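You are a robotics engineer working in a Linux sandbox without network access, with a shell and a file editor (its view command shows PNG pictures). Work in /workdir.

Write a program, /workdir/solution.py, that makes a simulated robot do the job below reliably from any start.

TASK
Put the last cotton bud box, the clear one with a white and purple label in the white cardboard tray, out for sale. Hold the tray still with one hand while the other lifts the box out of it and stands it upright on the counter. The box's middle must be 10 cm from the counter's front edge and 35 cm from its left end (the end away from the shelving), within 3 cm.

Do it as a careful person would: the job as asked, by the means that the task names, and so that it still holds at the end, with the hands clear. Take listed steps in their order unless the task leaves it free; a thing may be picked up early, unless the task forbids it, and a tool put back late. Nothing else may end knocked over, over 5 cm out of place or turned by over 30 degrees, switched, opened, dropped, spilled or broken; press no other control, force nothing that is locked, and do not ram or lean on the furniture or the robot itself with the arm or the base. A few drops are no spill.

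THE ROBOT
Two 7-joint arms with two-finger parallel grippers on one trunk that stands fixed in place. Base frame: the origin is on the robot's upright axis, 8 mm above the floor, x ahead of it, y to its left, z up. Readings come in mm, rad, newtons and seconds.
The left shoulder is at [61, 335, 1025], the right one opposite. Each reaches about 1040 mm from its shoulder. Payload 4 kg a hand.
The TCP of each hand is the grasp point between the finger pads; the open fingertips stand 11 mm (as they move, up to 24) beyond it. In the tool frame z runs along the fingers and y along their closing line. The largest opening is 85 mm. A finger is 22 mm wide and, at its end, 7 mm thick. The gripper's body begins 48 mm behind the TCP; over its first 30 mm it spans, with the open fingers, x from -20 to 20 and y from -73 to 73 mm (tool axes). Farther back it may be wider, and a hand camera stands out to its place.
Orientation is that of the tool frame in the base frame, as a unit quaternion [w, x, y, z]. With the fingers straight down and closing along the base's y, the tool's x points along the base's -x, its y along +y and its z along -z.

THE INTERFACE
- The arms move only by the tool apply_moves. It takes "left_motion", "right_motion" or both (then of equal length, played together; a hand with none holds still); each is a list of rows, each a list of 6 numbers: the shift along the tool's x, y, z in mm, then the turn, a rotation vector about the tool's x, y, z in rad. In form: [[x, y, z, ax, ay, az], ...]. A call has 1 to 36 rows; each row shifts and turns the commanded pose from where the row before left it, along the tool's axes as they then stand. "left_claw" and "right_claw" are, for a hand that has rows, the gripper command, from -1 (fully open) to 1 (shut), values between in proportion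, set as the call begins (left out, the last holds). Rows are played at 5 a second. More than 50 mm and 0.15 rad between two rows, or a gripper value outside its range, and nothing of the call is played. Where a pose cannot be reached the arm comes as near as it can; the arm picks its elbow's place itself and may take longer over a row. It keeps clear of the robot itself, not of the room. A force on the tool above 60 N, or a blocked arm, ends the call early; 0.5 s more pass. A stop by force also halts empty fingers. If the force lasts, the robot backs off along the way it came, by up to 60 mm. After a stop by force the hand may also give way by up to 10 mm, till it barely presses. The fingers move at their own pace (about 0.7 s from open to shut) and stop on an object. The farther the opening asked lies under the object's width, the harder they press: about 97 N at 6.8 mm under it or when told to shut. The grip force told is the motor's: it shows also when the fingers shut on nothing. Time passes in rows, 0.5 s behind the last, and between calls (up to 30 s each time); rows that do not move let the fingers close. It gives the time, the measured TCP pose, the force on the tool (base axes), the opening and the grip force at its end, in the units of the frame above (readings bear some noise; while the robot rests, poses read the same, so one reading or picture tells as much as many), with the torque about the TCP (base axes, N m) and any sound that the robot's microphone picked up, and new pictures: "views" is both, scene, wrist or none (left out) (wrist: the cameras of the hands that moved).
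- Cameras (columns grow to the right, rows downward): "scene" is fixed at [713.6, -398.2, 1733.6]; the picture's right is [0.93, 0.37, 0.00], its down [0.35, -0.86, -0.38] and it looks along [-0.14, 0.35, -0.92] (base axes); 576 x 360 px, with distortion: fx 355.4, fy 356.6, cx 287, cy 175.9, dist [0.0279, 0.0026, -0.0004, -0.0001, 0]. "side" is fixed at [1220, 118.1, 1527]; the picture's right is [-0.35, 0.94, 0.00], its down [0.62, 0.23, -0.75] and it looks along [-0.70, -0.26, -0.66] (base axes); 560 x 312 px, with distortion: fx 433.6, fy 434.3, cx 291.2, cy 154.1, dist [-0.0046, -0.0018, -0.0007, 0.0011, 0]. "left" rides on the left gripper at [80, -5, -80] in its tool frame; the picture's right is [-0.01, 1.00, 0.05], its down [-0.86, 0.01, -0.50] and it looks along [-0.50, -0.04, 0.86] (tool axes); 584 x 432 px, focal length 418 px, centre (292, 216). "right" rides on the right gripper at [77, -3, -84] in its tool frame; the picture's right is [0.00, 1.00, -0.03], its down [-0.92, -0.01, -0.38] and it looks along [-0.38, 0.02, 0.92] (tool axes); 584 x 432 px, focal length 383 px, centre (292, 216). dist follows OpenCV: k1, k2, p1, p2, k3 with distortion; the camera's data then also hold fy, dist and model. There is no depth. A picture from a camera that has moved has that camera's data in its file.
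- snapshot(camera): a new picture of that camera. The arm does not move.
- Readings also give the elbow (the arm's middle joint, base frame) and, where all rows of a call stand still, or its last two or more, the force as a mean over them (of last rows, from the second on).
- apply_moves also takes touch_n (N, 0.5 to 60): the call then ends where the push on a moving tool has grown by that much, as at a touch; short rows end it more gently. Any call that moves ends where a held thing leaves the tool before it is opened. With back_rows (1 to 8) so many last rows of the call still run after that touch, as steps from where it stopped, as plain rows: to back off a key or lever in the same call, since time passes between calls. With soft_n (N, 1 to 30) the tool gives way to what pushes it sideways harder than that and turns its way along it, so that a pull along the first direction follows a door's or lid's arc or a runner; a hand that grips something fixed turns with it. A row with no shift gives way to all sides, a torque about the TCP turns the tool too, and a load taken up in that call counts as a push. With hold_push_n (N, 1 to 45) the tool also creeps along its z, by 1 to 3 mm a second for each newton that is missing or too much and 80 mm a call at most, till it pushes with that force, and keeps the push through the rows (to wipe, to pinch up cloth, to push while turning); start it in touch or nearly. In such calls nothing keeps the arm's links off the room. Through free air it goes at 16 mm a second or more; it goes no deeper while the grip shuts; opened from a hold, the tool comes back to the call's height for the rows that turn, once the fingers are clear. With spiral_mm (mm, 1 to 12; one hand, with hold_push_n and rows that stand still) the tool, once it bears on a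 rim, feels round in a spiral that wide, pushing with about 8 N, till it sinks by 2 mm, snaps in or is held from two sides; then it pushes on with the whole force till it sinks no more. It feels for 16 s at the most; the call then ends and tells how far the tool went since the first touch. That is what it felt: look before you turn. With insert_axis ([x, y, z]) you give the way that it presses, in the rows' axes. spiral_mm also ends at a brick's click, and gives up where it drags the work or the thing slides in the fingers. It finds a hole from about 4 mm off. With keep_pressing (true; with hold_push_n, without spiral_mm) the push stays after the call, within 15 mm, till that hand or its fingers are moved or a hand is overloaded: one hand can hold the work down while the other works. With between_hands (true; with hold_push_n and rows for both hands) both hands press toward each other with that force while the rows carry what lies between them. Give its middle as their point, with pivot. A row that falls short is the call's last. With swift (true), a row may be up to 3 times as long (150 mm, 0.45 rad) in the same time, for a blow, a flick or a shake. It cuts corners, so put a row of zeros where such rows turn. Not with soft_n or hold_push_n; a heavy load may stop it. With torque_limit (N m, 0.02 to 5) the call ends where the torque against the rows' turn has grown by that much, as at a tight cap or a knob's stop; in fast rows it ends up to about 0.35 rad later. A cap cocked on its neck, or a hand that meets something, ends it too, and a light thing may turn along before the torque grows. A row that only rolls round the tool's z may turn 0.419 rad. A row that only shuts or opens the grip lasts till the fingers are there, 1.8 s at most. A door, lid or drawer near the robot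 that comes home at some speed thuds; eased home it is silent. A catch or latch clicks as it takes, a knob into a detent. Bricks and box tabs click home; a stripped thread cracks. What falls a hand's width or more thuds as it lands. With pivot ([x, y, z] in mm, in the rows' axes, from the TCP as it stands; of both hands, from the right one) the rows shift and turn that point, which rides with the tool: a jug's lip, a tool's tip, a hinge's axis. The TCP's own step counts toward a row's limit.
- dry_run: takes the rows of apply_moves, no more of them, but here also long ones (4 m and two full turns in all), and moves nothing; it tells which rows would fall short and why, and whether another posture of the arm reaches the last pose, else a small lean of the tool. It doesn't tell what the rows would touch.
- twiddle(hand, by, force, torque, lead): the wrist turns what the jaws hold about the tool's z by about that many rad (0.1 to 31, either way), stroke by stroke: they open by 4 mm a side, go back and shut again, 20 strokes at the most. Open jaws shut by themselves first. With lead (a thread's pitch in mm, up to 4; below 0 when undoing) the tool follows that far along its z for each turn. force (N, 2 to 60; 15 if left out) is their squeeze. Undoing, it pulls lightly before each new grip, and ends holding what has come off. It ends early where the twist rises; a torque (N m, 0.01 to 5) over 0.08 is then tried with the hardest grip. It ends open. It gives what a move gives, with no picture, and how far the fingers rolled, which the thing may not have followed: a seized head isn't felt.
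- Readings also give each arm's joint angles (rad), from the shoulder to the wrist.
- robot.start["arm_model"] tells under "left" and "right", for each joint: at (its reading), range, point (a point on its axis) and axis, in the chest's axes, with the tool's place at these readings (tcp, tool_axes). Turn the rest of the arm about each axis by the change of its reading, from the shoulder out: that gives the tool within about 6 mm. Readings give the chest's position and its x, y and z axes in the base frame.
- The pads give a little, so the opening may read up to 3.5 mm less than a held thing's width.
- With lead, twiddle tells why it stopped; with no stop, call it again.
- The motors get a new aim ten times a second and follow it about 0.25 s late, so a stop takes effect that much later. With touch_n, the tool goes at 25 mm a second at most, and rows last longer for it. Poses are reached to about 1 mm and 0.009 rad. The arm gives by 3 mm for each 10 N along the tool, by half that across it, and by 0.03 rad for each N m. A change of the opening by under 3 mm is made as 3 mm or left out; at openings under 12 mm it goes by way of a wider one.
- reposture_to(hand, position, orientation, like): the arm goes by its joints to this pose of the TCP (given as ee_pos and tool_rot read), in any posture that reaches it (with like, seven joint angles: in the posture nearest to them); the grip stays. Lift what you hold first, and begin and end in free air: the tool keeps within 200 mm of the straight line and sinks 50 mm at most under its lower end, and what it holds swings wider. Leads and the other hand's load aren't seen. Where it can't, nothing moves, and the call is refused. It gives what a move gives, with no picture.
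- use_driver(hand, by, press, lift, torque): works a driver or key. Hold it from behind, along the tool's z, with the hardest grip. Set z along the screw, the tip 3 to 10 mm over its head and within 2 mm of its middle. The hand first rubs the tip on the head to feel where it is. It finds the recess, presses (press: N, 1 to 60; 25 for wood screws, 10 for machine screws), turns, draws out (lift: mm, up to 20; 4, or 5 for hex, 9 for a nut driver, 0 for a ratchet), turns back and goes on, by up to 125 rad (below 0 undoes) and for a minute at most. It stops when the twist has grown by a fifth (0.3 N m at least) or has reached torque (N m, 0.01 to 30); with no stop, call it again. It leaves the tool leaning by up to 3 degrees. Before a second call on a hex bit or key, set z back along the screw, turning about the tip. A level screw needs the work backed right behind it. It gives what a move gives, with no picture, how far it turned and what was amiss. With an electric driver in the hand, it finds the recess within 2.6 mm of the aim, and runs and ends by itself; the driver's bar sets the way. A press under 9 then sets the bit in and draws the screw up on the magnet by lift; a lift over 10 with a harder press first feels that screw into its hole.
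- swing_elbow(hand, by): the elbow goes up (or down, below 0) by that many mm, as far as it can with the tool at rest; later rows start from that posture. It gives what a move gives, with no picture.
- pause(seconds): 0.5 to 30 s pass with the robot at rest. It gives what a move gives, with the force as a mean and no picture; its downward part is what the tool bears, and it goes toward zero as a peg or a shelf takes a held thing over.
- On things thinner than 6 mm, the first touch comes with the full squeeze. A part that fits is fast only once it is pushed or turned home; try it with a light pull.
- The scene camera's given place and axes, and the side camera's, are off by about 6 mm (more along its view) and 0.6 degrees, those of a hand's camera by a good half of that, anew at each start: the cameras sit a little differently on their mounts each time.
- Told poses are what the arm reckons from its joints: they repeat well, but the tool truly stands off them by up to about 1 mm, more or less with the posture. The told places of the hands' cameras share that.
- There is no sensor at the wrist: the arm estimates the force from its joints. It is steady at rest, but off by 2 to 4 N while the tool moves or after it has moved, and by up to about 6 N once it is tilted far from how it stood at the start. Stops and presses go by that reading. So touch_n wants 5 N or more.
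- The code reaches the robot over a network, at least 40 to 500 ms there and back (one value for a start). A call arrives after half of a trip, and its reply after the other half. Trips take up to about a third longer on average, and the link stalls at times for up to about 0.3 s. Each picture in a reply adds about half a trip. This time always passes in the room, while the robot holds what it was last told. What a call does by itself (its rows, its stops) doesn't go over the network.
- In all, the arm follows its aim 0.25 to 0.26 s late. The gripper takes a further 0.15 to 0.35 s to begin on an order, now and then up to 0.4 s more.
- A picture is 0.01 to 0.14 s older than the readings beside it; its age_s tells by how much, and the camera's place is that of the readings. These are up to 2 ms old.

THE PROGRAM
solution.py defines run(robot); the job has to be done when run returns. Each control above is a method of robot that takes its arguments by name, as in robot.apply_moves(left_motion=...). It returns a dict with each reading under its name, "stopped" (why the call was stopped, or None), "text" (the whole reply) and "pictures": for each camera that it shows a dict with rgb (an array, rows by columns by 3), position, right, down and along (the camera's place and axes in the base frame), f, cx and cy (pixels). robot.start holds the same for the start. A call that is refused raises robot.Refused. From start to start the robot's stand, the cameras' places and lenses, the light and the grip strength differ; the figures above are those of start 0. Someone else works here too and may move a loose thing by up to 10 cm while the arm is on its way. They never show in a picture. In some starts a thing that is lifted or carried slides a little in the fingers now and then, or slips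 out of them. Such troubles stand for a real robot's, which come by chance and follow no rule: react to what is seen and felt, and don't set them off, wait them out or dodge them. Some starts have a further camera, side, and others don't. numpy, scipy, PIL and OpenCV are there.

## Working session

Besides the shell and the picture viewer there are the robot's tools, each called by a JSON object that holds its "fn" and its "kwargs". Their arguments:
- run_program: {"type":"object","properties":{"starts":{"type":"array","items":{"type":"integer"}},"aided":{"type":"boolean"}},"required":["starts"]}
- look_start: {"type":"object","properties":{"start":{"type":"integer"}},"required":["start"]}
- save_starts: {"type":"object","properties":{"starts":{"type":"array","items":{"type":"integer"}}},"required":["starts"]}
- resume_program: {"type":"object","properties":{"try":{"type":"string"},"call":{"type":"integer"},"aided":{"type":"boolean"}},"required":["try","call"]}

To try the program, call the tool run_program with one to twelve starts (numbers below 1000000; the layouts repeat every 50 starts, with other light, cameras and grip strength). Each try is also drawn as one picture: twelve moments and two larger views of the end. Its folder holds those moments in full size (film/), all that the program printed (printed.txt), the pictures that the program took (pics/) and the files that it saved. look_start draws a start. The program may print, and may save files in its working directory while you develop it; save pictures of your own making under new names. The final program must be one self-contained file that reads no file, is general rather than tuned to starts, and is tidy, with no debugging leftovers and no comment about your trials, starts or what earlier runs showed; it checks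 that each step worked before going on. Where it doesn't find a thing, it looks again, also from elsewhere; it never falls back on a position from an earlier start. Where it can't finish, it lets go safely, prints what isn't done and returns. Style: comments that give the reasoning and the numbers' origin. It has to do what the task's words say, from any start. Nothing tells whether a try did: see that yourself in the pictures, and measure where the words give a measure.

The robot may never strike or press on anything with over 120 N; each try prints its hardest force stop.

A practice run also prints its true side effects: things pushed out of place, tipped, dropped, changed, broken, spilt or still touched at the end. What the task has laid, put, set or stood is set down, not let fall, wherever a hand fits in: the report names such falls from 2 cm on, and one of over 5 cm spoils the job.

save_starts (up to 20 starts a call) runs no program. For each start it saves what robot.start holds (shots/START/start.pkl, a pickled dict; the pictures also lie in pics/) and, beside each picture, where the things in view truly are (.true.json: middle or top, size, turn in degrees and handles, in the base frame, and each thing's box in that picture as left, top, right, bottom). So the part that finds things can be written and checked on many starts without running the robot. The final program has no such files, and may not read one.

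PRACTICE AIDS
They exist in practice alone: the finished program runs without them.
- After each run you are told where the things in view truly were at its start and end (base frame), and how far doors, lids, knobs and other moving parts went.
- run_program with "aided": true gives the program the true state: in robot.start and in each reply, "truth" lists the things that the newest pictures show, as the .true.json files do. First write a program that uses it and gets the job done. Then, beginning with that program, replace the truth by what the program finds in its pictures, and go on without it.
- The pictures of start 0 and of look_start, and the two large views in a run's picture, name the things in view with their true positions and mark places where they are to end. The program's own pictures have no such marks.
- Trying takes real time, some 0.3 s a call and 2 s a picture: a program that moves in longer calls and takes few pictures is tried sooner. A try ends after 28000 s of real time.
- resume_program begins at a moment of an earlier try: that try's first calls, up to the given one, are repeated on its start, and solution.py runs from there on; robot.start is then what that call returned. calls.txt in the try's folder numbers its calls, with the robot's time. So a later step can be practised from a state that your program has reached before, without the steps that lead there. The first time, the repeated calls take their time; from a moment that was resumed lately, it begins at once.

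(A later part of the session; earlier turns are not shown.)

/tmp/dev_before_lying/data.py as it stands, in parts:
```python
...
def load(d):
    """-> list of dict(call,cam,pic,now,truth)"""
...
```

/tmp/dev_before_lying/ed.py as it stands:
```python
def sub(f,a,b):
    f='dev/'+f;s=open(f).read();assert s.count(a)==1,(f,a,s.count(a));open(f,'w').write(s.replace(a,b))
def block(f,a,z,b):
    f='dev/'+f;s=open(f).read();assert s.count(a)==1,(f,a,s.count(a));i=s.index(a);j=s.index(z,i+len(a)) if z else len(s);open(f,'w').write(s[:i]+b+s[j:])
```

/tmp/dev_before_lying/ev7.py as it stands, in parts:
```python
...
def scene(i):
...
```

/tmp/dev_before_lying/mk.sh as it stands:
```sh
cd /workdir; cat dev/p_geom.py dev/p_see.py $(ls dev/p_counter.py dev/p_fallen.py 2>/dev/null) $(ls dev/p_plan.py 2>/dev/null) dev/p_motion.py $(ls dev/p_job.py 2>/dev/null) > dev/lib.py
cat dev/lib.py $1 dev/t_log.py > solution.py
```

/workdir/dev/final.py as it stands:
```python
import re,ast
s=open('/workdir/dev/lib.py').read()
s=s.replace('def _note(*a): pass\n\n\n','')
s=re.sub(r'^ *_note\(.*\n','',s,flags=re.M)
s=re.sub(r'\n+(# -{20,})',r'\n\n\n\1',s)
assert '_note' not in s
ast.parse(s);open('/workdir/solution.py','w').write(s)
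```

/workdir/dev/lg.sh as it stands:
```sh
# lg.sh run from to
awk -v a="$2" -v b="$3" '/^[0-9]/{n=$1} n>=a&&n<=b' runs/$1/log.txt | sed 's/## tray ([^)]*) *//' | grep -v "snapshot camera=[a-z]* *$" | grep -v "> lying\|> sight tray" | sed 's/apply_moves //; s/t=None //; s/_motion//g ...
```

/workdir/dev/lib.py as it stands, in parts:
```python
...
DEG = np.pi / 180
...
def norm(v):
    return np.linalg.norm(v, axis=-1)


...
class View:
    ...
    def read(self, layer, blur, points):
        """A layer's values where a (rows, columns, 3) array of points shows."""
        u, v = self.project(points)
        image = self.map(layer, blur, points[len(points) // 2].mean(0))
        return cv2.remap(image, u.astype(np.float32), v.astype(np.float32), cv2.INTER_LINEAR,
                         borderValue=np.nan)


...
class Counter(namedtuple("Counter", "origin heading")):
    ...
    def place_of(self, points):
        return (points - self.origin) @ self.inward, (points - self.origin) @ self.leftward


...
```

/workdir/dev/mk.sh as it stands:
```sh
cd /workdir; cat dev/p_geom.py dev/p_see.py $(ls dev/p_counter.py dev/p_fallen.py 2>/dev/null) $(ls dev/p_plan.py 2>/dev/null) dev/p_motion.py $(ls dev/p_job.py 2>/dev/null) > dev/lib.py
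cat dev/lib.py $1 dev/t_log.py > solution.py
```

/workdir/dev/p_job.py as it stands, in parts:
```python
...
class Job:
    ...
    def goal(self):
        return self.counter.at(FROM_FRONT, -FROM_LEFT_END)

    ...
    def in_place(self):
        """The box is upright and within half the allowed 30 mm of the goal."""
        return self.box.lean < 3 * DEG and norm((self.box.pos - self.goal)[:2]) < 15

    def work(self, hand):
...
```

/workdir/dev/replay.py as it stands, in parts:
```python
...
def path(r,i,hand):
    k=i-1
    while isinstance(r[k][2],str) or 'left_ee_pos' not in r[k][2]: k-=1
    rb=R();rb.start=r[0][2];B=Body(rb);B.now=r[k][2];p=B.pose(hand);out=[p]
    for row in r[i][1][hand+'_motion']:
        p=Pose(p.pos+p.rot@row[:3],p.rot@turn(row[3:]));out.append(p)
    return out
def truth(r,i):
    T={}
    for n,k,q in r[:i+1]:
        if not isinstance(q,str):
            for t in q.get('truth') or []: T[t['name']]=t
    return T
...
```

View /workdir/dev/sheet.png

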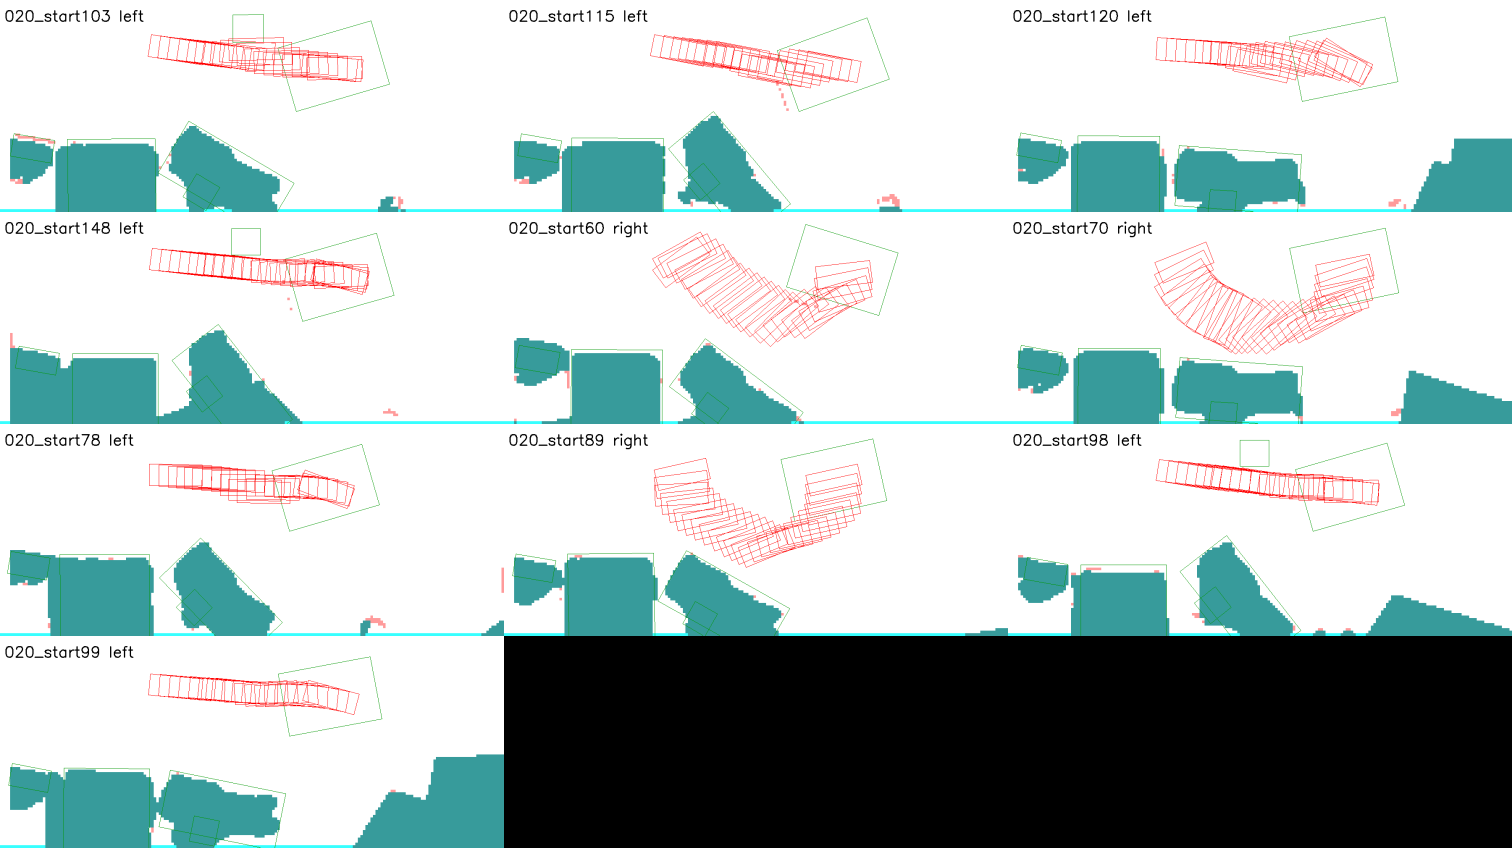

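```bash
cd /workdir && python3 - <<'EOF'
import sys;sys.path.insert(0,'dev')
from replay import *
r=pickle.load(open('runs/020_start103/rec.pkl','rb'))
for n,t in truth(r,70).items():
    if t.get('size') and 'centre' in t and t['centre'][0]<760: print(n,t['centre'],t['size'])
from ed import *
sub('p_job.py','''        """The box is upright and within half the allowed 30 mm of the goal."""
        return self.box.lean < 3 * DEG and norm((self.box.pos - self.goal)[:2]) < 15
''','''        """The box is upright and at the goal. Most of the allowed 30 mm is kept for errors."""
        return self.box.lean < 3 * DEG and norm((self.box.pos - self.goal)[:2]) < 12
''')
EOF
sh dev/mk.sh; sh dev/lg.sh 020_start89 17 36 190
```

```text
display tray [689.0, -164.0, 823.0] [131.0, 193.0, 36.0]
cotton bud box [680.0, 150.0, 844.0] [109.0, 44.0, 77.0]
label roll [628.0, 11.0, 650.0] [61.0, 55.0, 55.0]
17 left=19 touch_n=6.5 | l [702, 76, 806] w85 g0.0 !! stopped in row 14 (left hand): TOUCH 
18 left=4 | l [702, 76, 935] w85 g0.0
   > felt 791 791.2
   > end 433 435 433 70.2
   > corner [622 432 791] tray [ 698  -225  809 ] [187  125  35 ] box [ 697 -225  833] [105  43  75]
   > plan right 72 0.0 0.0
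19 swing_elbow hand=left by=-183 | l [702, 76, 934] w85 g0.0
20 left=2 left_claw=0.34 | l [702, 76, 935] w27 g0.0
21 left=6 | l [695, -128, 896] w27 g0.0
22 right=5 | r [697, -225, 914] w85 g0.1
   > sight box [ 695 -224  835] 75 73 0.0 2 42.8
25 left=14 touch_n=8.0 | l [691, -130, 830] w27 g0.1
   > sight box [ 695 -223   831] 75 73 0.0 2 40.9
28 left=2 left_claw=0.96 | l [691, -130, 830] w2.8 g86 ##  box ([695, -227, 833], -106, 0)
   > sight box [ 695 -223  831] 75 73 0.0 1 50.2
   > grasp right 7.5 0.0 37.0
30 right=11 touch_n=8.0 | r [695, -222, 864] w85 g0.1
31 right=2 right_claw=0.07 | r [695, -222, 864] w42 g16.0
32 right=2 right_claw=0.16 | r [695, -222, 864] w42 g50.7
34 right=5 | r [695, -222, 906] w42 g50 ##  box ([695, -227, 876], -106, 0)
   > route 34.0
   > in hand [ 695 -224  875] 2.5 113.4
36 right=24 | r [702, 77, 878] w42 g50 ##  box ([702, 73, 847], -106, 0)
```

```bash
cd /workdir && grep -n "kept for errors" dev/p_job.py; grep -n "## tray" runs/020_start89/log.txt | cut -c1-330; sed -n '/^36 /,$p' runs/020_start89/log.txt | cut -c1-260
```

```text
522:        """The box is upright and at the goal. Most of the allowed 30 mm is kept for errors."""
1:0 t=0.0 start  ## tray ([696.0, -226.0, 809.0], -16.0, 0) ##  box ([696.0, -226.0, 833.0], -106.0, 0)
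44:28 t=74.2 apply_moves left_motion=2 left_claw=0.96 | l [691.6, -130.3, 830.6] F[-1.6, 1.3, -0.3] w2.8 g86.7 ## tray ([695.0, -227.0, 809.0], -16.0, 0) ##  box ([695.0, -227.0, 833.0], -106.0, 0)
65:43 t=104.3 apply_moves left_motion=9 | l [605.2, -104.7, 860.5] F[-0.6, 0.6, 0.5] w28.0 g0.3 ## tray ([676.0, -278.0, 809.0], -17.0, 0)
36 t=91.2 apply_moves right_motion=24 | r [702.9, 77.2, 878.7] F[-0.2, 1.5, -3.2] w42.3 g50.7 ##  box ([702.0, 73.0, 847.0], -106.0, 0)
37 t=None snapshot camera=right ##  box ([701.0, 75.0, 847.0], -106.0, 0)
   > in hand [701.7  78.5 846.1] 1.0 115.8
38 t=96.5 apply_moves right_motion=12 touch_n=6.5 | r [702.6, 78.2, 860.4] F[-2.5, 0.5, 0.6] w42.3 g50.1 !! stopped in row 12 (right hand): the force on the tool changed by as much as was asked; the commanded pose now lies on the row's line, as far along as th
39 t=98.1 apply_moves right_motion=2 right_claw=-1.0 | r [702.3, 78.3, 860.2] F[-2.9, 0.6, -0.3] w85.0 g0.1
40 t=99.5 apply_moves right_motion=4 | r [697.6, 74.6, 923.9] F[1.1, 0.1, -2.7] w85.0 g0.0
41 t=None snapshot camera=right
   > sight box [701.7  77.7 827.4] 75.7 73.3 0.0 1 50.3
42 t=101.8 apply_moves left_motion=2 left_claw=0.34 | l [691.5, -130.2, 830.6] F[-1.8, 1.4, -0.7] w28.0 g0.1
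43 t=104.3 apply_moves left_motion=9 | l [605.2, -104.7, 860.5] F[-0.6, 0.6, 0.5] w28.0 g0.3 ## tray ([676.0, -278.0, 809.0], -17.0, 0)
44 t=105.3 apply_moves right_motion=2 | r [687.5, 68.2, 960.5] F[-0.9, -0.8, -1.3] w85.0 g0.1
45 t=107.2 apply_moves left_motion=5 | l [580.8, -85.5, 962.2] F[-1.2, 1.2, -1.0] w28.0 g0.1
46 t=110.8 apply_moves left_motion=14 | l [540.2, 329.7, 1032.0] F[-0.1, -0.1, -2.6] w28.0 g0.1
47 t=114.2 apply_moves right_motion=13 | r [540.1, -330.0, 1030.7] F[-1.0, 1.3, 3.3] w85.0 g0.1
48 t=116.4 apply_moves left_motion=2 left_claw=-1.0 | l [540.3, 329.4, 1031.6] F[0.6, -0.4, -2.0] w85.0 g0.2
49 t=118.6 apply_moves left_motion=8 | l [630.6, 97.7, 1002.7] F[-0.9, 1.6, -1.6] w85.0 g0.0
50 t=None snapshot camera=left
   > sight box [700.2  74.8 828.7] 75.7 73.6 0.0 1 60.3
```

```bash
cd /workdir && python3 - <<'EOF'
import re,glob,numpy as np
for d in sorted(glob.glob('runs/0[12]*')):
    try: L=open(d+'/log.txt').read().split('\n')
    except: continue
    last=None
    for l in L:
        m=re.search(r'## tray \(\[(.*?)\], (.*?),',l)
        if m:
            p=np.array(eval(m[1]));y=float(m[2])
            if last is not None and np.linalg.norm(p-last)>7: print(d[5:],(p-last)[:2],y-ly,'|',re.sub(r' (F\[|##|!!).*','',l)[:100])
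            last,ly=p,y
EOF
```

```text
012_start18 [ 74. -46.] 0.0 | 61 t=109.4 apply_moves left_motion=1 | l [682.8, 270.3, 954.6]
013_start35 [20. 70.] 0.0 | 50 t=99.2 apply_moves left_motion=9 | l [596.9, -50.5, 895.7]
014_start15 [65.  1.] 1.0 | 92 t=170.7 apply_moves left_motion=1 | l [736.9, 159.1, 947.8]
015_start32 [ 61. -32.] 0.0 | 44 t=90.8 apply_moves right_motion=5 | r [680.8, -289.4, 946.8]
017_start77 [30. 45.] 0.0 | 42 t=83.2 apply_moves left_motion=2 | l [671.9, 233.0, 968.2]
019_start92 [ 37. -36.] 0.0 | 45 t=88.2 apply_moves left_motion=2 | l [710.8, 145.9, 969.8]
019_start95 [ 64. -33.] 1.0 | 50 t=110.0 apply_moves left_motion=2 | l [654.1, 224.1, 964.8]
020_start120 [24. 81.] 0.0 | 76 t=177.4 apply_moves left_motion=2 | l [743.6, 124.8, 991.6]
020_start89 [-19. -51.] -1.0 | 43 t=104.3 apply_moves left_motion=9 | l [605.2, -104.7, 860.5]
020_start99 [-6. 12.] 0.0 | 51 t=121.3 apply_moves left_motion=2 | l [694.2, 164.2, 952.0]
```

View /workdir/runs/020_start89/film.png

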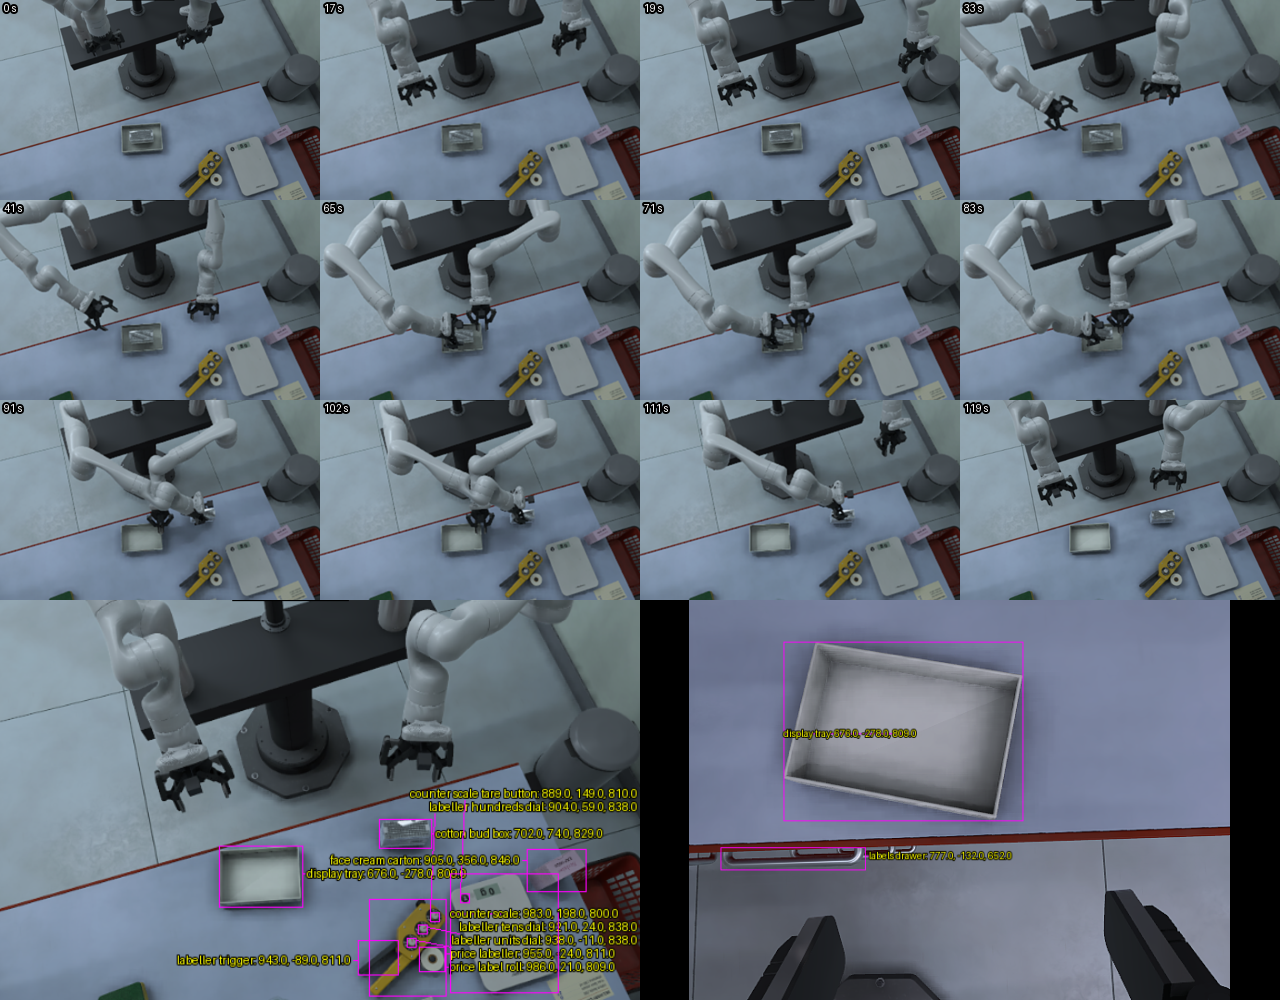

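```bash
cd /workdir && sh dev/mk.sh && python3 dev/final.py && wc -l solution.py && awk 'length>100' solution.py; grep -n -i -E "truth|open\(|pickle|_note|debug|trial|start [0-9]|earlier run|print\(" solution.py; python3 -m pyflakes solution.py 2>&1 | head; python3 - <<'EOF'
import ast,re
s=open('/workdir/solution.py').read();t=ast.parse(s)
names=[n.name for n in ast.walk(t) if isinstance(n,(ast.FunctionDef,ast.ClassDef))]
for n in t.body:
    if isinstance(n,ast.Assign):
        names+=[x.id for tg in n.targets for x in ast.walk(tg) if isinstance(x,ast.Name)]
    if isinstance(n,(ast.Import,ast.ImportFrom)): names+=[a.asname or a.name for a in n.names]
print('unused:',[n for n in names if len(re.findall(r'\b'+n+r'\b',s))<2])
EOF
```

```text
1725 solution.py
1702:                print(f"The box stands {depth:.0f} mm from the front edge "
1723:        print(f"Not done: the box does not stand in its place, because {why}.")
python3.13: No module named pyflakes
unused: ['run']
```

{"fn": "run_program", "kwargs": {"starts": [1001,1106,1212,1317,1423,1529,1634,1740,1843,1946]}}

```text
start 1001: the program ran to its end; ended at 106 s after 50 calls; force stops 0; side effects: none; picture: runs/021_start1001/film.png
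truly, at the start (base frame, mm): display tray middle [696.0, -166.0, 809.0], turned -11.0 degrees; cotton bud box middle [696.0, -166.0, 833.0], turned -101.0 degrees; stocking counter top [927.0, -201.0, 792.0], turned -92.0 degrees
truly, at the end (base frame, mm): display tray middle [697.0, -166.0, 809.0], turned -11.0 degrees; cotton bud box middle [675.0, 135.0, 829.0], turned -86.0 degrees; stocking counter top [927.0, -201.0, 792.0], turned -92.0 degrees; counter scale tare button middle [860.0, 207.0, 810.0], slid to -0.0 (shut 0.0, open 2.0); labeller hundreds dial middle [901.0, 127.0, 838.0], turned to 30.0 degrees (shut 0.0, open 270.0); labeller tens dial middle [911.0, 89.0, 838.0], turned to 60.0 degrees (shut 0.0, open 270.0); labeller units dial middle [920.0, 51.0, 838.0], turned to 0.0 degrees (shut 0.0, open 270.0); price labeller middle [933.0, 34.0, 812.0], turned -76.0 degrees; face cream carton middle [866.0, 414.0, 846.0], turned -82.0 degrees; labeller trigger middle [907.0, -26.0, 812.0], turned to -0.0 degrees (shut 0.0, open 15.0); counter scale middle [950.0, 260.0, 801.0], turned -92.0 degrees; price label roll middle [973.0, 72.0, 809.0], turned -76.0 degrees; sponge middle [838.0, -581.0, 808.0]
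truly, parts that move: counter scale tare button slides from 0 (shut) to 2 (open) mm: -0 at the start, -0 to -0 on the way, -0 at the end; labeller trigger turns from 0 (shut) to 15 (open) degrees: -0 at the start, -0 to -0 on the way, -0 at the end; labels drawer slides from 0 (shut) to 373 (open) mm: 0 at the start, 0 to 0 on the way, 0 at the end; labeller units dial turns from 0 (shut) to 270 (open) degrees: 0 at the start, 0 to 0 on the way, 0 at the end; labeller tens dial turns from 0 (shut) to 270 (open) degrees: 60 at the start, 60 to 60 on the way, 60 at the end; labeller hundreds dial turns from 0 (shut) to 270 (open) degrees: 30 at the start, 30 to 30 on the way, 30 at the end; print button slides from 0 (shut) to 3 (open) mm: -0 at the start, -0 to -0 on the way, -0 at the end; scanner power switch slides from 0 (shut) to 14 (open) mm: 13.7 at the start, 13.7 to 13.7 on the way, 13.7 at the end
The box stands 101 mm from the front edge and 347 mm from the left end.

start 1106: the program ran to its end; ended at 112 s after 55 calls; force stops 0; side effects: none; picture: runs/021_start1106/film.png
truly, at the start (base frame, mm): display tray middle [775.0, -174.0, 807.0], turned 0.0 degrees; cotton bud box middle [775.0, -174.0, 832.0], turned -90.0 degrees; stocking counter top [1028.0, -205.0, 790.0], turned -91.0 degrees
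truly, at the end (base frame, mm): display tray middle [776.0, -174.0, 807.0], turned -1.0 degrees; cotton bud box middle [768.0, 143.0, 828.0], turned -91.0 degrees; stocking counter top [1028.0, -205.0, 790.0], turned -91.0 degrees; labeller hundreds dial middle [974.0, 129.0, 837.0], turned to 30.0 degrees (shut 0.0, open 270.0); counter scale tare button middle [959.0, 207.0, 809.0], slid to -0.0 (shut 0.0, open 2.0); labeller tens dial middle [993.0, 93.0, 837.0], turned to 60.0 degrees (shut 0.0, open 270.0); labeller units dial middle [1011.0, 58.0, 837.0], turned to 0.0 degrees (shut 0.0, open 270.0); price labeller middle [1029.0, 45.0, 810.0], turned -62.0 degrees; face cream carton middle [962.0, 417.0, 845.0], turned -81.0 degrees; counter scale middle [1049.0, 260.0, 799.0], turned -91.0 degrees; price label roll middle [1059.0, 92.0, 807.0], turned -62.0 degrees; labeller trigger middle [1018.0, -22.0, 810.0], turned to -0.0 degrees (shut 0.0, open 15.0)
truly, parts that move: counter scale tare button slides from 0 (shut) to 2 (open) mm: -0 at the start, -0 to -0 on the way, -0 at the end; labeller trigger turns from 0 (shut) to 15 (open) degrees: -0 at the start, -0 to -0 on the way, -0 at the end; labels drawer slides from 0 (shut) to 383 (open) mm: 0 at the start, 0 to 0 on the way, 0 at the end; labeller units dial turns from 0 (shut) to 270 (open) degrees: 0 at the start, 0 to 0 on the way, 0 at the end; labeller tens dial turns from 0 (shut) to 270 (open) degrees: 60 at the start, 60 to 60 on the way, 60 at the end; labeller hundreds dial turns from 0 (shut) to 270 (open) degrees: 30 at the start, 30 to 30 on the way, 30 at the end; testers drawer slides from 0 (shut) to 383 (open) mm: 0 at the start, 0 to 0 on the way, 0 at the end
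The box stands 103 mm from the front edge and 348 mm from the left end.

start 1212: the program ran to its end; ended at 114 s after 48 calls; force stops 0; side effects: none; picture: runs/021_start1212/film.png
truly, at the start (base frame, mm): display tray middle [797.0, -91.0, 809.0], turned 19.0 degrees; cotton bud box middle [797.0, -91.0, 834.0], turned -71.0 degrees; stocking counter top [1044.0, -97.0, 792.0], turned -83.0 degrees
truly, at the end (base frame, mm): display tray middle [789.0, -185.0, 809.0], turned 18.0 degrees; cotton bud box middle [736.0, 210.0, 830.0], turned -81.0 degrees; stocking counter top [1044.0, -97.0, 792.0], turned -83.0 degrees; labeller hundreds dial middle [951.0, 219.0, 839.0], turned to 30.0 degrees (shut 0.0, open 270.0); counter scale tare button middle [923.0, 303.0, 812.0], slid to -0.0 (shut 0.0, open 2.0); labeller tens dial middle [969.0, 183.0, 839.0], turned to 60.0 degrees (shut 0.0, open 270.0); labeller units dial middle [988.0, 148.0, 839.0], turned to 0.0 degrees (shut 0.0, open 270.0); price labeller middle [1005.0, 135.0, 812.0], turned -63.0 degrees; labeller trigger middle [994.0, 68.0, 812.0], turned to -0.0 degrees (shut 0.0, open 15.0); face cream carton middle [895.0, 511.0, 847.0], turned -73.0 degrees; price label roll middle [1036.0, 181.0, 809.0], turned -63.0 degrees; counter scale middle [1003.0, 367.0, 801.0], turned -83.0 degrees; labels drawer middle [852.0, 5.0, 650.0], slid to 0.0 (shut 0.0, open 383.0)
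truly, parts that move: counter scale tare button slides from 0 (shut) to 2 (open) mm: -0 at the start, -0 to -0 on the way, -0 at the end; labeller hundreds dial turns from 0 (shut) to 270 (open) degrees: 30 at the start, 30 to 30 on the way, 30 at the end; labeller tens dial turns from 0 (shut) to 270 (open) degrees: 60 at the start, 60 to 60 on the way, 60 at the end; labeller trigger turns from 0 (shut) to 15 (open) degrees: -0 at the start, -0 to -0 on the way, -0 at the end; labels drawer slides from 0 (shut) to 383 (open) mm: 0 at the start, 0 to 0 on the way, 0 at the end; labeller units dial turns from 0 (shut) to 270 (open) degrees: 0 at the start, 0 to 0 on the way, 0 at the end; testers drawer slides from 0 (shut) to 383 (open) mm: 71.9 at the start, 71.9 to 71.9 on the way, 71.9 at the end; counter cupboard door turns from 0 (shut) to 115 (open) degrees: 7.5 at the start, 7.5 to 7.5 on the way, 7.5 at the end
The box stands 100 mm from the front edge and 350 mm from the left end.

start 1317: the program ran to its end; ended at 106 s after 49 calls; force stops 0; side effects: none; picture: runs/021_start1317/film.png
truly, at the start (base frame, mm): display tray middle [797.0, -124.0, 801.0], turned 20.0 degrees; cotton bud box middle [797.0, -124.0, 825.0], turned -70.0 degrees; stocking counter top [1030.0, -154.0, 784.0], turned -88.0 degrees
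truly, at the end (base frame, mm): display tray middle [796.0, -124.0, 801.0], turned 20.0 degrees; cotton bud box middle [761.0, 160.0, 821.0], turned -80.0 degrees; stocking counter top [1030.0, -154.0, 784.0], turned -88.0 degrees; counter scale tare button middle [942.0, 250.0, 801.0], slid to -0.0 (shut 0.0, open 2.0); labeller trigger middle [951.0, 37.0, 803.0], turned to -0.0 degrees (shut 0.0, open 15.0); labeller units dial middle [1006.0, 92.0, 830.0], turned to 0.0 degrees (shut 0.0, open 270.0); labeller tens dial middle [1021.0, 129.0, 830.0], turned to 60.0 degrees (shut 0.0, open 270.0); labeller hundreds dial middle [1035.0, 165.0, 830.0], turned to 30.0 degrees (shut 0.0, open 270.0); price labeller middle [1008.0, 71.0, 803.0], turned -112.0 degrees; face cream carton middle [934.0, 456.0, 838.0], turned -78.0 degrees; counter scale middle [1026.0, 307.0, 792.0], turned -88.0 degrees; price label roll middle [1062.0, 79.0, 801.0], turned -112.0 degrees; labels drawer middle [853.0, -40.0, 644.0], slid to 0.0 (shut 0.0, open 372.0)
truly, parts that move: counter scale tare button slides from 0 (shut) to 2 (open) mm: -0 at the start, -0 to -0 on the way, -0 at the end; labeller trigger turns from 0 (shut) to 15 (open) degrees: -0 at the start, -0 to -0 on the way, -0 at the end; labels drawer slides from 0 (shut) to 372 (open) mm: 0 at the start, 0 to 0 on the way, 0 at the end; labeller units dial turns from 0 (shut) to 270 (open) degrees: 0 at the start, 0 to 0 on the way, 0 at the end; labeller tens dial turns from 0 (shut) to 270 (open) degrees: 60 at the start, 60 to 60 on the way, 60 at the end; labeller hundreds dial turns from 0 (shut) to 270 (open) degrees: 30 at the start, 30 to 30 on the way, 30 at the end; print button slides from 0 (shut)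 to 3 (open) mm: -0 at the start, -0 to -0 on the way, -0 at the end; testers drawer slides from 0 (shut) to 372 (open) mm: 0 at the start, 0 to 0 on the way, 0 at the end
The box stands 100 mm from the front edge and 349 mm from the left end.

start 1423: the program ran to its end; ended at 104 s after 49 calls; force stops 0; side effects: none; picture: runs/021_start1423/film.png
truly, at the start (base frame, mm): display tray middle [729.0, -36.0, 821.0], turned 11.0 degrees; cotton bud box middle [729.0, -36.0, 846.0], turned -79.0 degrees; stocking counter top [974.0, -45.0, 804.0], turned -84.0 degrees
truly, at the end (base frame, mm): display tray middle [728.0, -37.0, 821.0], turned 10.0 degrees; cotton bud box middle [674.0, 267.0, 842.0], turned -80.0 degrees; stocking counter top [974.0, -45.0, 804.0], turned -84.0 degrees; labeller hundreds dial middle [873.0, 262.0, 851.0], turned to 30.0 degrees (shut 0.0, open 270.0); labeller tens dial middle [895.0, 229.0, 851.0], turned to 60.0 degrees (shut 0.0, open 270.0); counter scale tare button middle [865.0, 360.0, 825.0], slid to -0.0 (shut 0.0, open 2.0); labeller units dial middle [917.0, 195.0, 851.0], turned to 0.0 degrees (shut 0.0, open 270.0); price labeller middle [936.0, 184.0, 824.0], turned -57.0 degrees; labeller trigger middle [932.0, 117.0, 824.0], turned to -0.0 degrees (shut 0.0, open 15.0); price label roll middle [961.0, 234.0, 822.0], turned -57.0 degrees; face cream carton middle [836.0, 565.0, 859.0], turned -74.0 degrees; counter scale middle [940.0, 419.0, 814.0], turned -84.0 degrees; labels drawer middle [784.0, 60.0, 662.0], slid to 0.0 (shut 0.0, open 383.0); sponge middle [919.0, -383.0, 820.0]
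truly, parts that move: labeller hundreds dial turns from 0 (shut) to 270 (open) degrees: 30 at the start, 30 to 30 on the way, 30 at the end; counter scale tare button slides from 0 (shut) to 2 (open) mm: -0 at the start, -0 to -0 on the way, -0 at the end; labeller tens dial turns from 0 (shut) to 270 (open) degrees: 60 at the start, 60 to 60 on the way, 60 at the end; labeller units dial turns from 0 (shut) to 270 (open) degrees: 0 at the start, 0 to 0 on the way, 0 at the end; labeller trigger turns from 0 (shut) to 15 (open) degrees: -0 at the start, -0 to -0 on the way, -0 at the end; labels drawer slides from 0 (shut) to 383 (open) mm: 0 at the start, 0 to 0 on the way, 0 at the end; testers drawer slides from 0 (shut) to 383 (open) mm: 75.7 at the start, 75.7 to 75.7 on the way, 75.7 at the end; print button slides from 0 (shut) to 3 (open) mm: -0 at the start, -0 to -0 on the way, -0 at the end
The box stands 102 mm from the front edge and 351 mm from the left end.

start 1529: the program ran to its end; ended at 119 s after 57 calls; force stops 0; side effects: none; picture: runs/021_start1529/film.png
truly, at the start (base frame, mm): display tray middle [704.0, -150.0, 815.0], turned -11.0 degrees; cotton bud box middle [704.0, -150.0, 839.0], turned -101.0 degrees; stocking counter top [947.0, -183.0, 797.0], turned -90.0 degrees
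truly, at the end (base frame, mm): display tray middle [704.0, -151.0, 815.0], turned -11.0 degrees; cotton bud box middle [682.0, 158.0, 835.0], turned -86.0 degrees; stocking counter top [947.0, -183.0, 797.0], turned -90.0 degrees; labeller hundreds dial middle [884.0, 152.0, 844.0], turned to 30.0 degrees (shut 0.0, open 270.0); counter scale tare button middle [880.0, 227.0, 817.0], slid to -0.0 (shut 0.0, open 2.0); labeller tens dial middle [902.0, 116.0, 844.0], turned to 60.0 degrees (shut 0.0, open 270.0); labeller units dial middle [920.0, 80.0, 844.0], turned to 0.0 degrees (shut 0.0, open 270.0); price labeller middle [937.0, 67.0, 817.0], turned -64.0 degrees; labeller trigger middle [925.0, 1.0, 817.0], turned to -0.0 degrees (shut 0.0, open 15.0); price label roll middle [968.0, 113.0, 815.0], turned -64.0 degrees; face cream carton middle [873.0, 441.0, 852.0], turned -80.0 degrees; counter scale middle [962.0, 285.0, 806.0], turned -90.0 degrees
truly, parts that move: counter scale tare button slides from 0 (shut) to 2 (open) mm: -0 at the start, -0 to -0 on the way, -0 at the end; labeller hundreds dial turns from 0 (shut) to 270 (open) degrees: 30 at the start, 30 to 30 on the way, 30 at the end; labeller trigger turns from 0 (shut) to 15 (open) degrees: -0 at the start, -0 to -0 on the way, -0 at the end; labels drawer slides from 0 (shut) to 381 (open) mm: 0 at the start, 0 to 0 on the way, 0 at the end; labeller units dial turns from 0 (shut) to 270 (open) degrees: 0 at the start, 0 to 0 on the way, 0 at the end; labeller tens dial turns from 0 (shut) to 270 (open) degrees: 60 at the start, 60 to 60 on the way, 60 at the end; print button slides from 0 (shut) to 3 (open) mm: -0 at the start, -0 to -0 on the way, -0 at the end; testers drawer slides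 from 0 (shut) to 381 (open) mm: 0 at the start, 0 to 0 on the way, 0 at the end
The box stands 101 mm from the front edge and 349 mm from the left end.

start 1634: the program ran to its end; ended at 95 s after 49 calls; force stops 0; side effects: none; picture: runs/021_start1634/film.png
truly, at the start (base frame, mm): display tray middle [720.0, -75.0, 802.0], turned 13.0 degrees; cotton bud box middle [720.0, -75.0, 826.0], turned -77.0 degrees; stocking counter top [970.0, -87.0, 785.0], turned -86.0 degrees
truly, at the end (base frame, mm): display tray middle [720.0, -75.0, 802.0], turned 12.0 degrees; cotton bud box middle [690.0, 217.0, 822.0], turned -88.0 degrees; stocking counter top [970.0, -87.0, 785.0], turned -86.0 degrees; counter scale tare button middle [866.0, 310.0, 802.0], slid to -0.0 (shut 0.0, open 2.0); labeller hundreds dial middle [925.0, 245.0, 831.0], turned to 30.0 degrees (shut 0.0, open 270.0); labeller tens dial middle [932.0, 206.0, 831.0], turned to 60.0 degrees (shut 0.0, open 270.0); labeller units dial middle [939.0, 168.0, 831.0], turned to 0.0 degrees (shut 0.0, open 270.0); price labeller middle [952.0, 151.0, 804.0], turned -80.0 degrees; labeller trigger middle [922.0, 92.0, 804.0], turned to -0.0 degrees (shut 0.0, open 15.0); face cream carton middle [852.0, 519.0, 839.0], turned -76.0 degrees; labels drawer middle [730.0, 18.0, 645.0], slid to 58.7 (shut 0.0, open 372.0); counter scale middle [950.0, 373.0, 793.0], turned -86.0 degrees; sponge middle [910.0, -415.0, 801.0]; price label roll middle [994.0, 186.0, 802.0], turned -80.0 degrees
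truly, parts that move: counter scale tare button slides from 0 (shut) to 2 (open) mm: -0 at the start, -0 to -0 on the way, -0 at the end; labeller hundreds dial turns from 0 (shut) to 270 (open) degrees: 30 at the start, 30 to 30 on the way, 30 at the end; labeller tens dial turns from 0 (shut) to 270 (open) degrees: 60 at the start, 60 to 60 on the way, 60 at the end; labels drawer slides from 0 (shut) to 372 (open) mm: 58.7 at the start, 58.7 to 58.7 on the way, 58.7 at the end; labeller trigger turns from 0 (shut) to 15 (open) degrees: -0 at the start, -0 to -0 on the way, -0 at the end; labeller units dial turns from 0 (shut) to 270 (open) degrees: 0 at the start, 0 to 0 on the way, 0 at the end; print button slides from 0 (shut) to 3 (open) mm: -0 at the start, -0 to -0 on the way, -0 at the end; testers drawer slides from 0 (shut) to 372 (open) mm: 57.3 at the start, 57.3 to 57.3 on the way, 57.3 at the end
The box stands 101 mm from the front edge and 352 mm from the left end.

start 1740: the program ran to its end; ended at 107 s after 49 calls; force stops 0; side effects: none; picture: runs/021_start1740/film.png
truly, at the start (base frame, mm): display tray middle [716.0, -148.0, 840.0], turned -18.0 degrees; cotton bud box middle [716.0, -148.0, 865.0], turned -108.0 degrees; stocking counter top [963.0, -195.0, 822.0], turned -92.0 degrees
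truly, at the end (base frame, mm): display tray middle [707.0, -57.0, 840.0], turned -17.0 degrees; cotton bud box middle [699.0, 168.0, 861.0], turned -90.0 degrees; stocking counter top [963.0, -195.0, 822.0], turned -92.0 degrees; counter scale tare button middle [901.0, 234.0, 841.0], slid to -0.0 (shut 0.0, open 2.0); labeller hundreds dial middle [934.0, 153.0, 870.0], turned to 30.0 degrees (shut 0.0, open 270.0); labeller tens dial middle [941.0, 113.0, 870.0], turned to 60.0 degrees (shut 0.0, open 270.0); labeller units dial middle [948.0, 73.0, 870.0], turned to 0.0 degrees (shut 0.0, open 270.0); price labeller middle [961.0, 55.0, 842.0], turned -80.0 degrees; labeller trigger middle [930.0, -7.0, 842.0], turned to -0.0 degrees (shut 0.0, open 15.0); face cream carton middle [901.0, 447.0, 878.0], turned -82.0 degrees; counter scale middle [988.0, 285.0, 831.0], turned -92.0 degrees; price label roll middle [1005.0, 91.0, 840.0], turned -80.0 degrees; sponge middle [831.0, -568.0, 839.0]; labels drawer middle [758.0, -64.0, 676.0], slid to 28.0 (shut 0.0, open 388.0)
truly, parts that move: counter scale tare button slides from 0 (shut) to 2 (open) mm: -0 at the start, -0 to -0 on the way, -0 at the end; labeller hundreds dial turns from 0 (shut) to 270 (open) degrees: 30 at the start, 30 to 30 on the way, 30 at the end; labeller trigger turns from 0 (shut) to 15 (open) degrees: -0 at the start, -0 to -0 on the way, -0 at the end; labels drawer slides from 0 (shut) to 388 (open) mm: 28 at the start, 28 to 28 on the way, 28 at the end; labeller units dial turns from 0 (shut) to 270 (open) degrees: 0 at the start, 0 to 0 on the way, 0 at the end; labeller tens dial turns from 0 (shut) to 270 (open) degrees: 60 at the start, 60 to 60 on the way, 60 at the end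; print button slides from 0 (shut) to 3 (open) mm: -0 at the start, -0 to -0 on the way, -0 at the end
The box stands 100 mm from the front edge and 349 mm from the left end.

start 1843: the program ran to its end; ended at 105 s after 51 calls; force stops 0; side effects: none; picture: runs/021_start1843/film.png
truly, at the start (base frame, mm): display tray middle [739.0, -148.0, 833.0], turned -10.0 degrees; cotton bud box middle [739.0, -148.0, 858.0], turned -100.0 degrees; stocking counter top [998.0, -146.0, 815.0], turned -86.0 degrees
truly, at the end (base frame, mm): display tray middle [738.0, -147.0, 833.0], turned -9.0 degrees; cotton bud box middle [697.0, 175.0, 854.0], turned -88.0 degrees; stocking counter top [998.0, -146.0, 815.0], turned -86.0 degrees; counter scale tare button middle [895.0, 270.0, 834.0], slid to -0.0 (shut 0.0, open 2.0); labeller trigger middle [909.0, 51.0, 836.0], turned to -0.0 degrees (shut 0.0, open 15.0); labeller units dial middle [960.0, 113.0, 863.0], turned to 0.0 degrees (shut 0.0, open 270.0); labeller tens dial middle [971.0, 152.0, 863.0], turned to 60.0 degrees (shut 0.0, open 270.0); labeller hundreds dial middle [982.0, 191.0, 863.0], turned to 30.0 degrees (shut 0.0, open 270.0); price labeller middle [963.0, 92.0, 836.0], turned -106.0 degrees; face cream carton middle [868.0, 481.0, 871.0], turned -76.0 degrees; counter scale middle [971.0, 331.0, 824.0], turned -86.0 degrees; price label roll middle [1019.0, 105.0, 833.0], turned -106.0 degrees
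truly, parts that move: counter scale tare button slides from 0 (shut) to 2 (open) mm: -0 at the start, -0 to -0 on the way, -0 at the end; labeller trigger turns from 0 (shut) to 15 (open) degrees: -0 at the start, -0 to -0 on the way, -0 at the end; labels drawer slides from 0 (shut) to 386 (open) mm: 0 at the start, 0 to 0 on the way, 0 at the end; labeller units dial turns from 0 (shut) to 270 (open) degrees: 0 at the start, 0 to 0 on the way, 0 at the end; labeller tens dial turns from 0 (shut) to 270 (open) degrees: 60 at the start, 60 to 60 on the way, 60 at the end; labeller hundreds dial turns from 0 (shut) to 270 (open) degrees: 30 at the start, 30 to 30 on the way, 30 at the end; testers drawer slides from 0 (shut) to 386 (open) mm: 62 at the start, 62 to 62 on the way, 62 at the end; counter cupboard door turns from 0 (shut) to 115 (open) degrees: 13.9 at the start, 13.9 to 13.9 on the way, 13.9 at the end
The box stands 99 mm from the front edge and 353 mm from the left end.

start 1946: the program ran to its end; ended at 121 s after 63 calls; force stops 0; side effects: none; picture: runs/021_start1946/film.png
truly, at the start (base frame, mm): display tray middle [713.0, -179.0, 812.0], turned -8.0 degrees; cotton bud box middle [713.0, -179.0, 837.0], turned -98.0 degrees; stocking counter top [945.0, -230.0, 795.0], turned -94.0 degrees
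truly, at the end (base frame, mm): display tray middle [712.0, -179.0, 812.0], turned -8.0 degrees; cotton bud box middle [702.0, 134.0, 833.0], turned -94.0 degrees; stocking counter top [945.0, -230.0, 795.0], turned -94.0 degrees; labeller hundreds dial middle [890.0, 103.0, 842.0], turned to 30.0 degrees (shut 0.0, open 270.0); labeller tens dial middle [911.0, 69.0, 842.0], turned to 60.0 degrees (shut 0.0, open 270.0); counter scale tare button middle [907.0, 185.0, 813.0], slid to -0.0 (shut 0.0, open 2.0); labeller units dial middle [932.0, 35.0, 842.0], turned to 0.0 degrees (shut 0.0, open 270.0); price labeller middle [950.0, 23.0, 815.0], turned -58.0 degrees; face cream carton middle [911.0, 394.0, 850.0], turned -84.0 degrees; price label roll middle [977.0, 72.0, 812.0], turned -58.0 degrees; labeller trigger middle [944.0, -44.0, 815.0], turned to -0.0 degrees (shut 0.0, open 15.0); counter scale middle [990.0, 233.0, 803.0], turned -94.0 degrees; sponge middle [774.0, -622.0, 811.0]
truly, parts that move: counter scale tare button slides from 0 (shut) to 2 (open) mm: -0 at the start, -0 to -0 on the way, -0 at the end; labeller hundreds dial turns from 0 (shut) to 270 (open) degrees: 30 at the start, 30 to 30 on the way, 30 at the end; labels drawer slides from 0 (shut) to 383 (open) mm: 0 at the start, 0 to 0 on the way, 0 at the end; labeller trigger turns from 0 (shut) to 15 (open) degrees: -0 at the start, -0 to -0 on the way, -0 at the end; labeller units dial turns from 0 (shut) to 270 (open) degrees: 0 at the start, 0 to 0 on the way, 0 at the end; labeller tens dial turns from 0 (shut) to 270 (open) degrees: 60 at the start, 60 to 60 on the way, 60 at the end; testers drawer slides from 0 (shut) to 383 (open) mm: 76.1 at the start, 76.1 to 76.1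 on the way, 76.1 at the end; clear button slides from 0 (shut) to 3 (open) mm: -0 at the start, -0 to -0 on the way, -0 at the end
The box stands 103 mm from the front edge and 347 mm from the left end.
```

```bash
cd /workdir && cat > dev/meas.py <<'EOF'
import sys;sys.path.insert(0,'dev')
from ev7 import *
for a in sys.argv[1:]:
    s,p=a.split(':');p=np.array(p.split(','),float);A,tray,box,goal,cl=scene(int(s)%50);d,l=cl.counter.place_of(p)
    print(s,f'front {d:.0f}  left end {-l:.0f} (by listed size {-l-11:.0f})  foot {p[2]-box.size[2]/2-cl.counter.height:+.1f}')
EOF
python3 dev/meas.py 1001:675,135,829 1106:768,143,828 1212:736,210,830 1317:761,160,821 1423:674,267,842 1529:682,158,835 1634:690,217,822 1740:699,168,861 1843:697,175,854 1946:702,134,833; sed -n 18,64p runs/021_start1946/calls.txt | cut -c1-200; ls runs/021_start1946/film
```

```text
1001 front 97  left end 348 (by listed size 337)  foot -0.5
1106 front 104  left end 349 (by listed size 338)  foot +0.0
1212 front 102  left end 350 (by listed size 339)  foot +0.0
1317 front 102  left end 350 (by listed size 339)  foot +0.0
1423 front 104  left end 350 (by listed size 339)  foot +0.0
1529 front 104  left end 348 (by listed size 336)  foot +0.0
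1634 front 102  left end 351 (by listed size 340)  foot +0.0
1740 front 98  left end 348 (by listed size 337)  foot +0.0
1843 front 95  left end 357 (by listed size 346)  foot +0.5
1946 front 102  left end 345 (by listed size 334)  foot +0.0
18 41.7 s apply_moves
19 46.3 s apply_moves
20 48.1 s apply_moves
21 50.9 s apply_moves
22 51.1 s snapshot
23 51.3 s snapshot
24 55.8 s apply_moves
25 56.0 s snapshot
26 56.2 s snapshot
27 59.3 s apply_moves
28 59.5 s snapshot
29 62.9 s apply_moves
30 64.8 s apply_moves
31 64.9 s snapshot
32 66.6 s apply_moves
33 68.3 s apply_moves
34 69.2 s apply_moves
35 69.3 s snapshot
36 72.8 s apply_moves
37 74.6 s apply_moves
38 74.8 s snapshot
39 76.8 s apply_moves
40 78.5 s apply_moves
41 79.3 s apply_moves
42 79.5 s snapshot
43 83.2 s apply_moves
44 84.9 s apply_moves
45 85.0 s snapshot
46 86.8 s apply_moves
47 87.3 s snapshot
48 93.9 s apply_moves
49 94.1 s snapshot
50 97.0 s apply_moves
51 99.2 s apply_moves
52 100.9 s apply_moves
53 102.3 s apply_moves
54 102.5 s snapshot
55 104.7 s apply_moves
56 107.1 s apply_moves
57 108.2 s apply_moves
58 109.9 s apply_moves
59 113.3 s apply_moves
60 116.4 s apply_moves
61 118.4 s apply_moves
62 120.4 s apply_moves
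63 120.5 s snapshot
00_0s.png
01_17s.png
02_19s.png
03_33s.png
04_46s.png
05_56s.png
06_68s.png
07_75s.png
08_94s.png
09_105s.png
10_113s.png
11_121s.png
```

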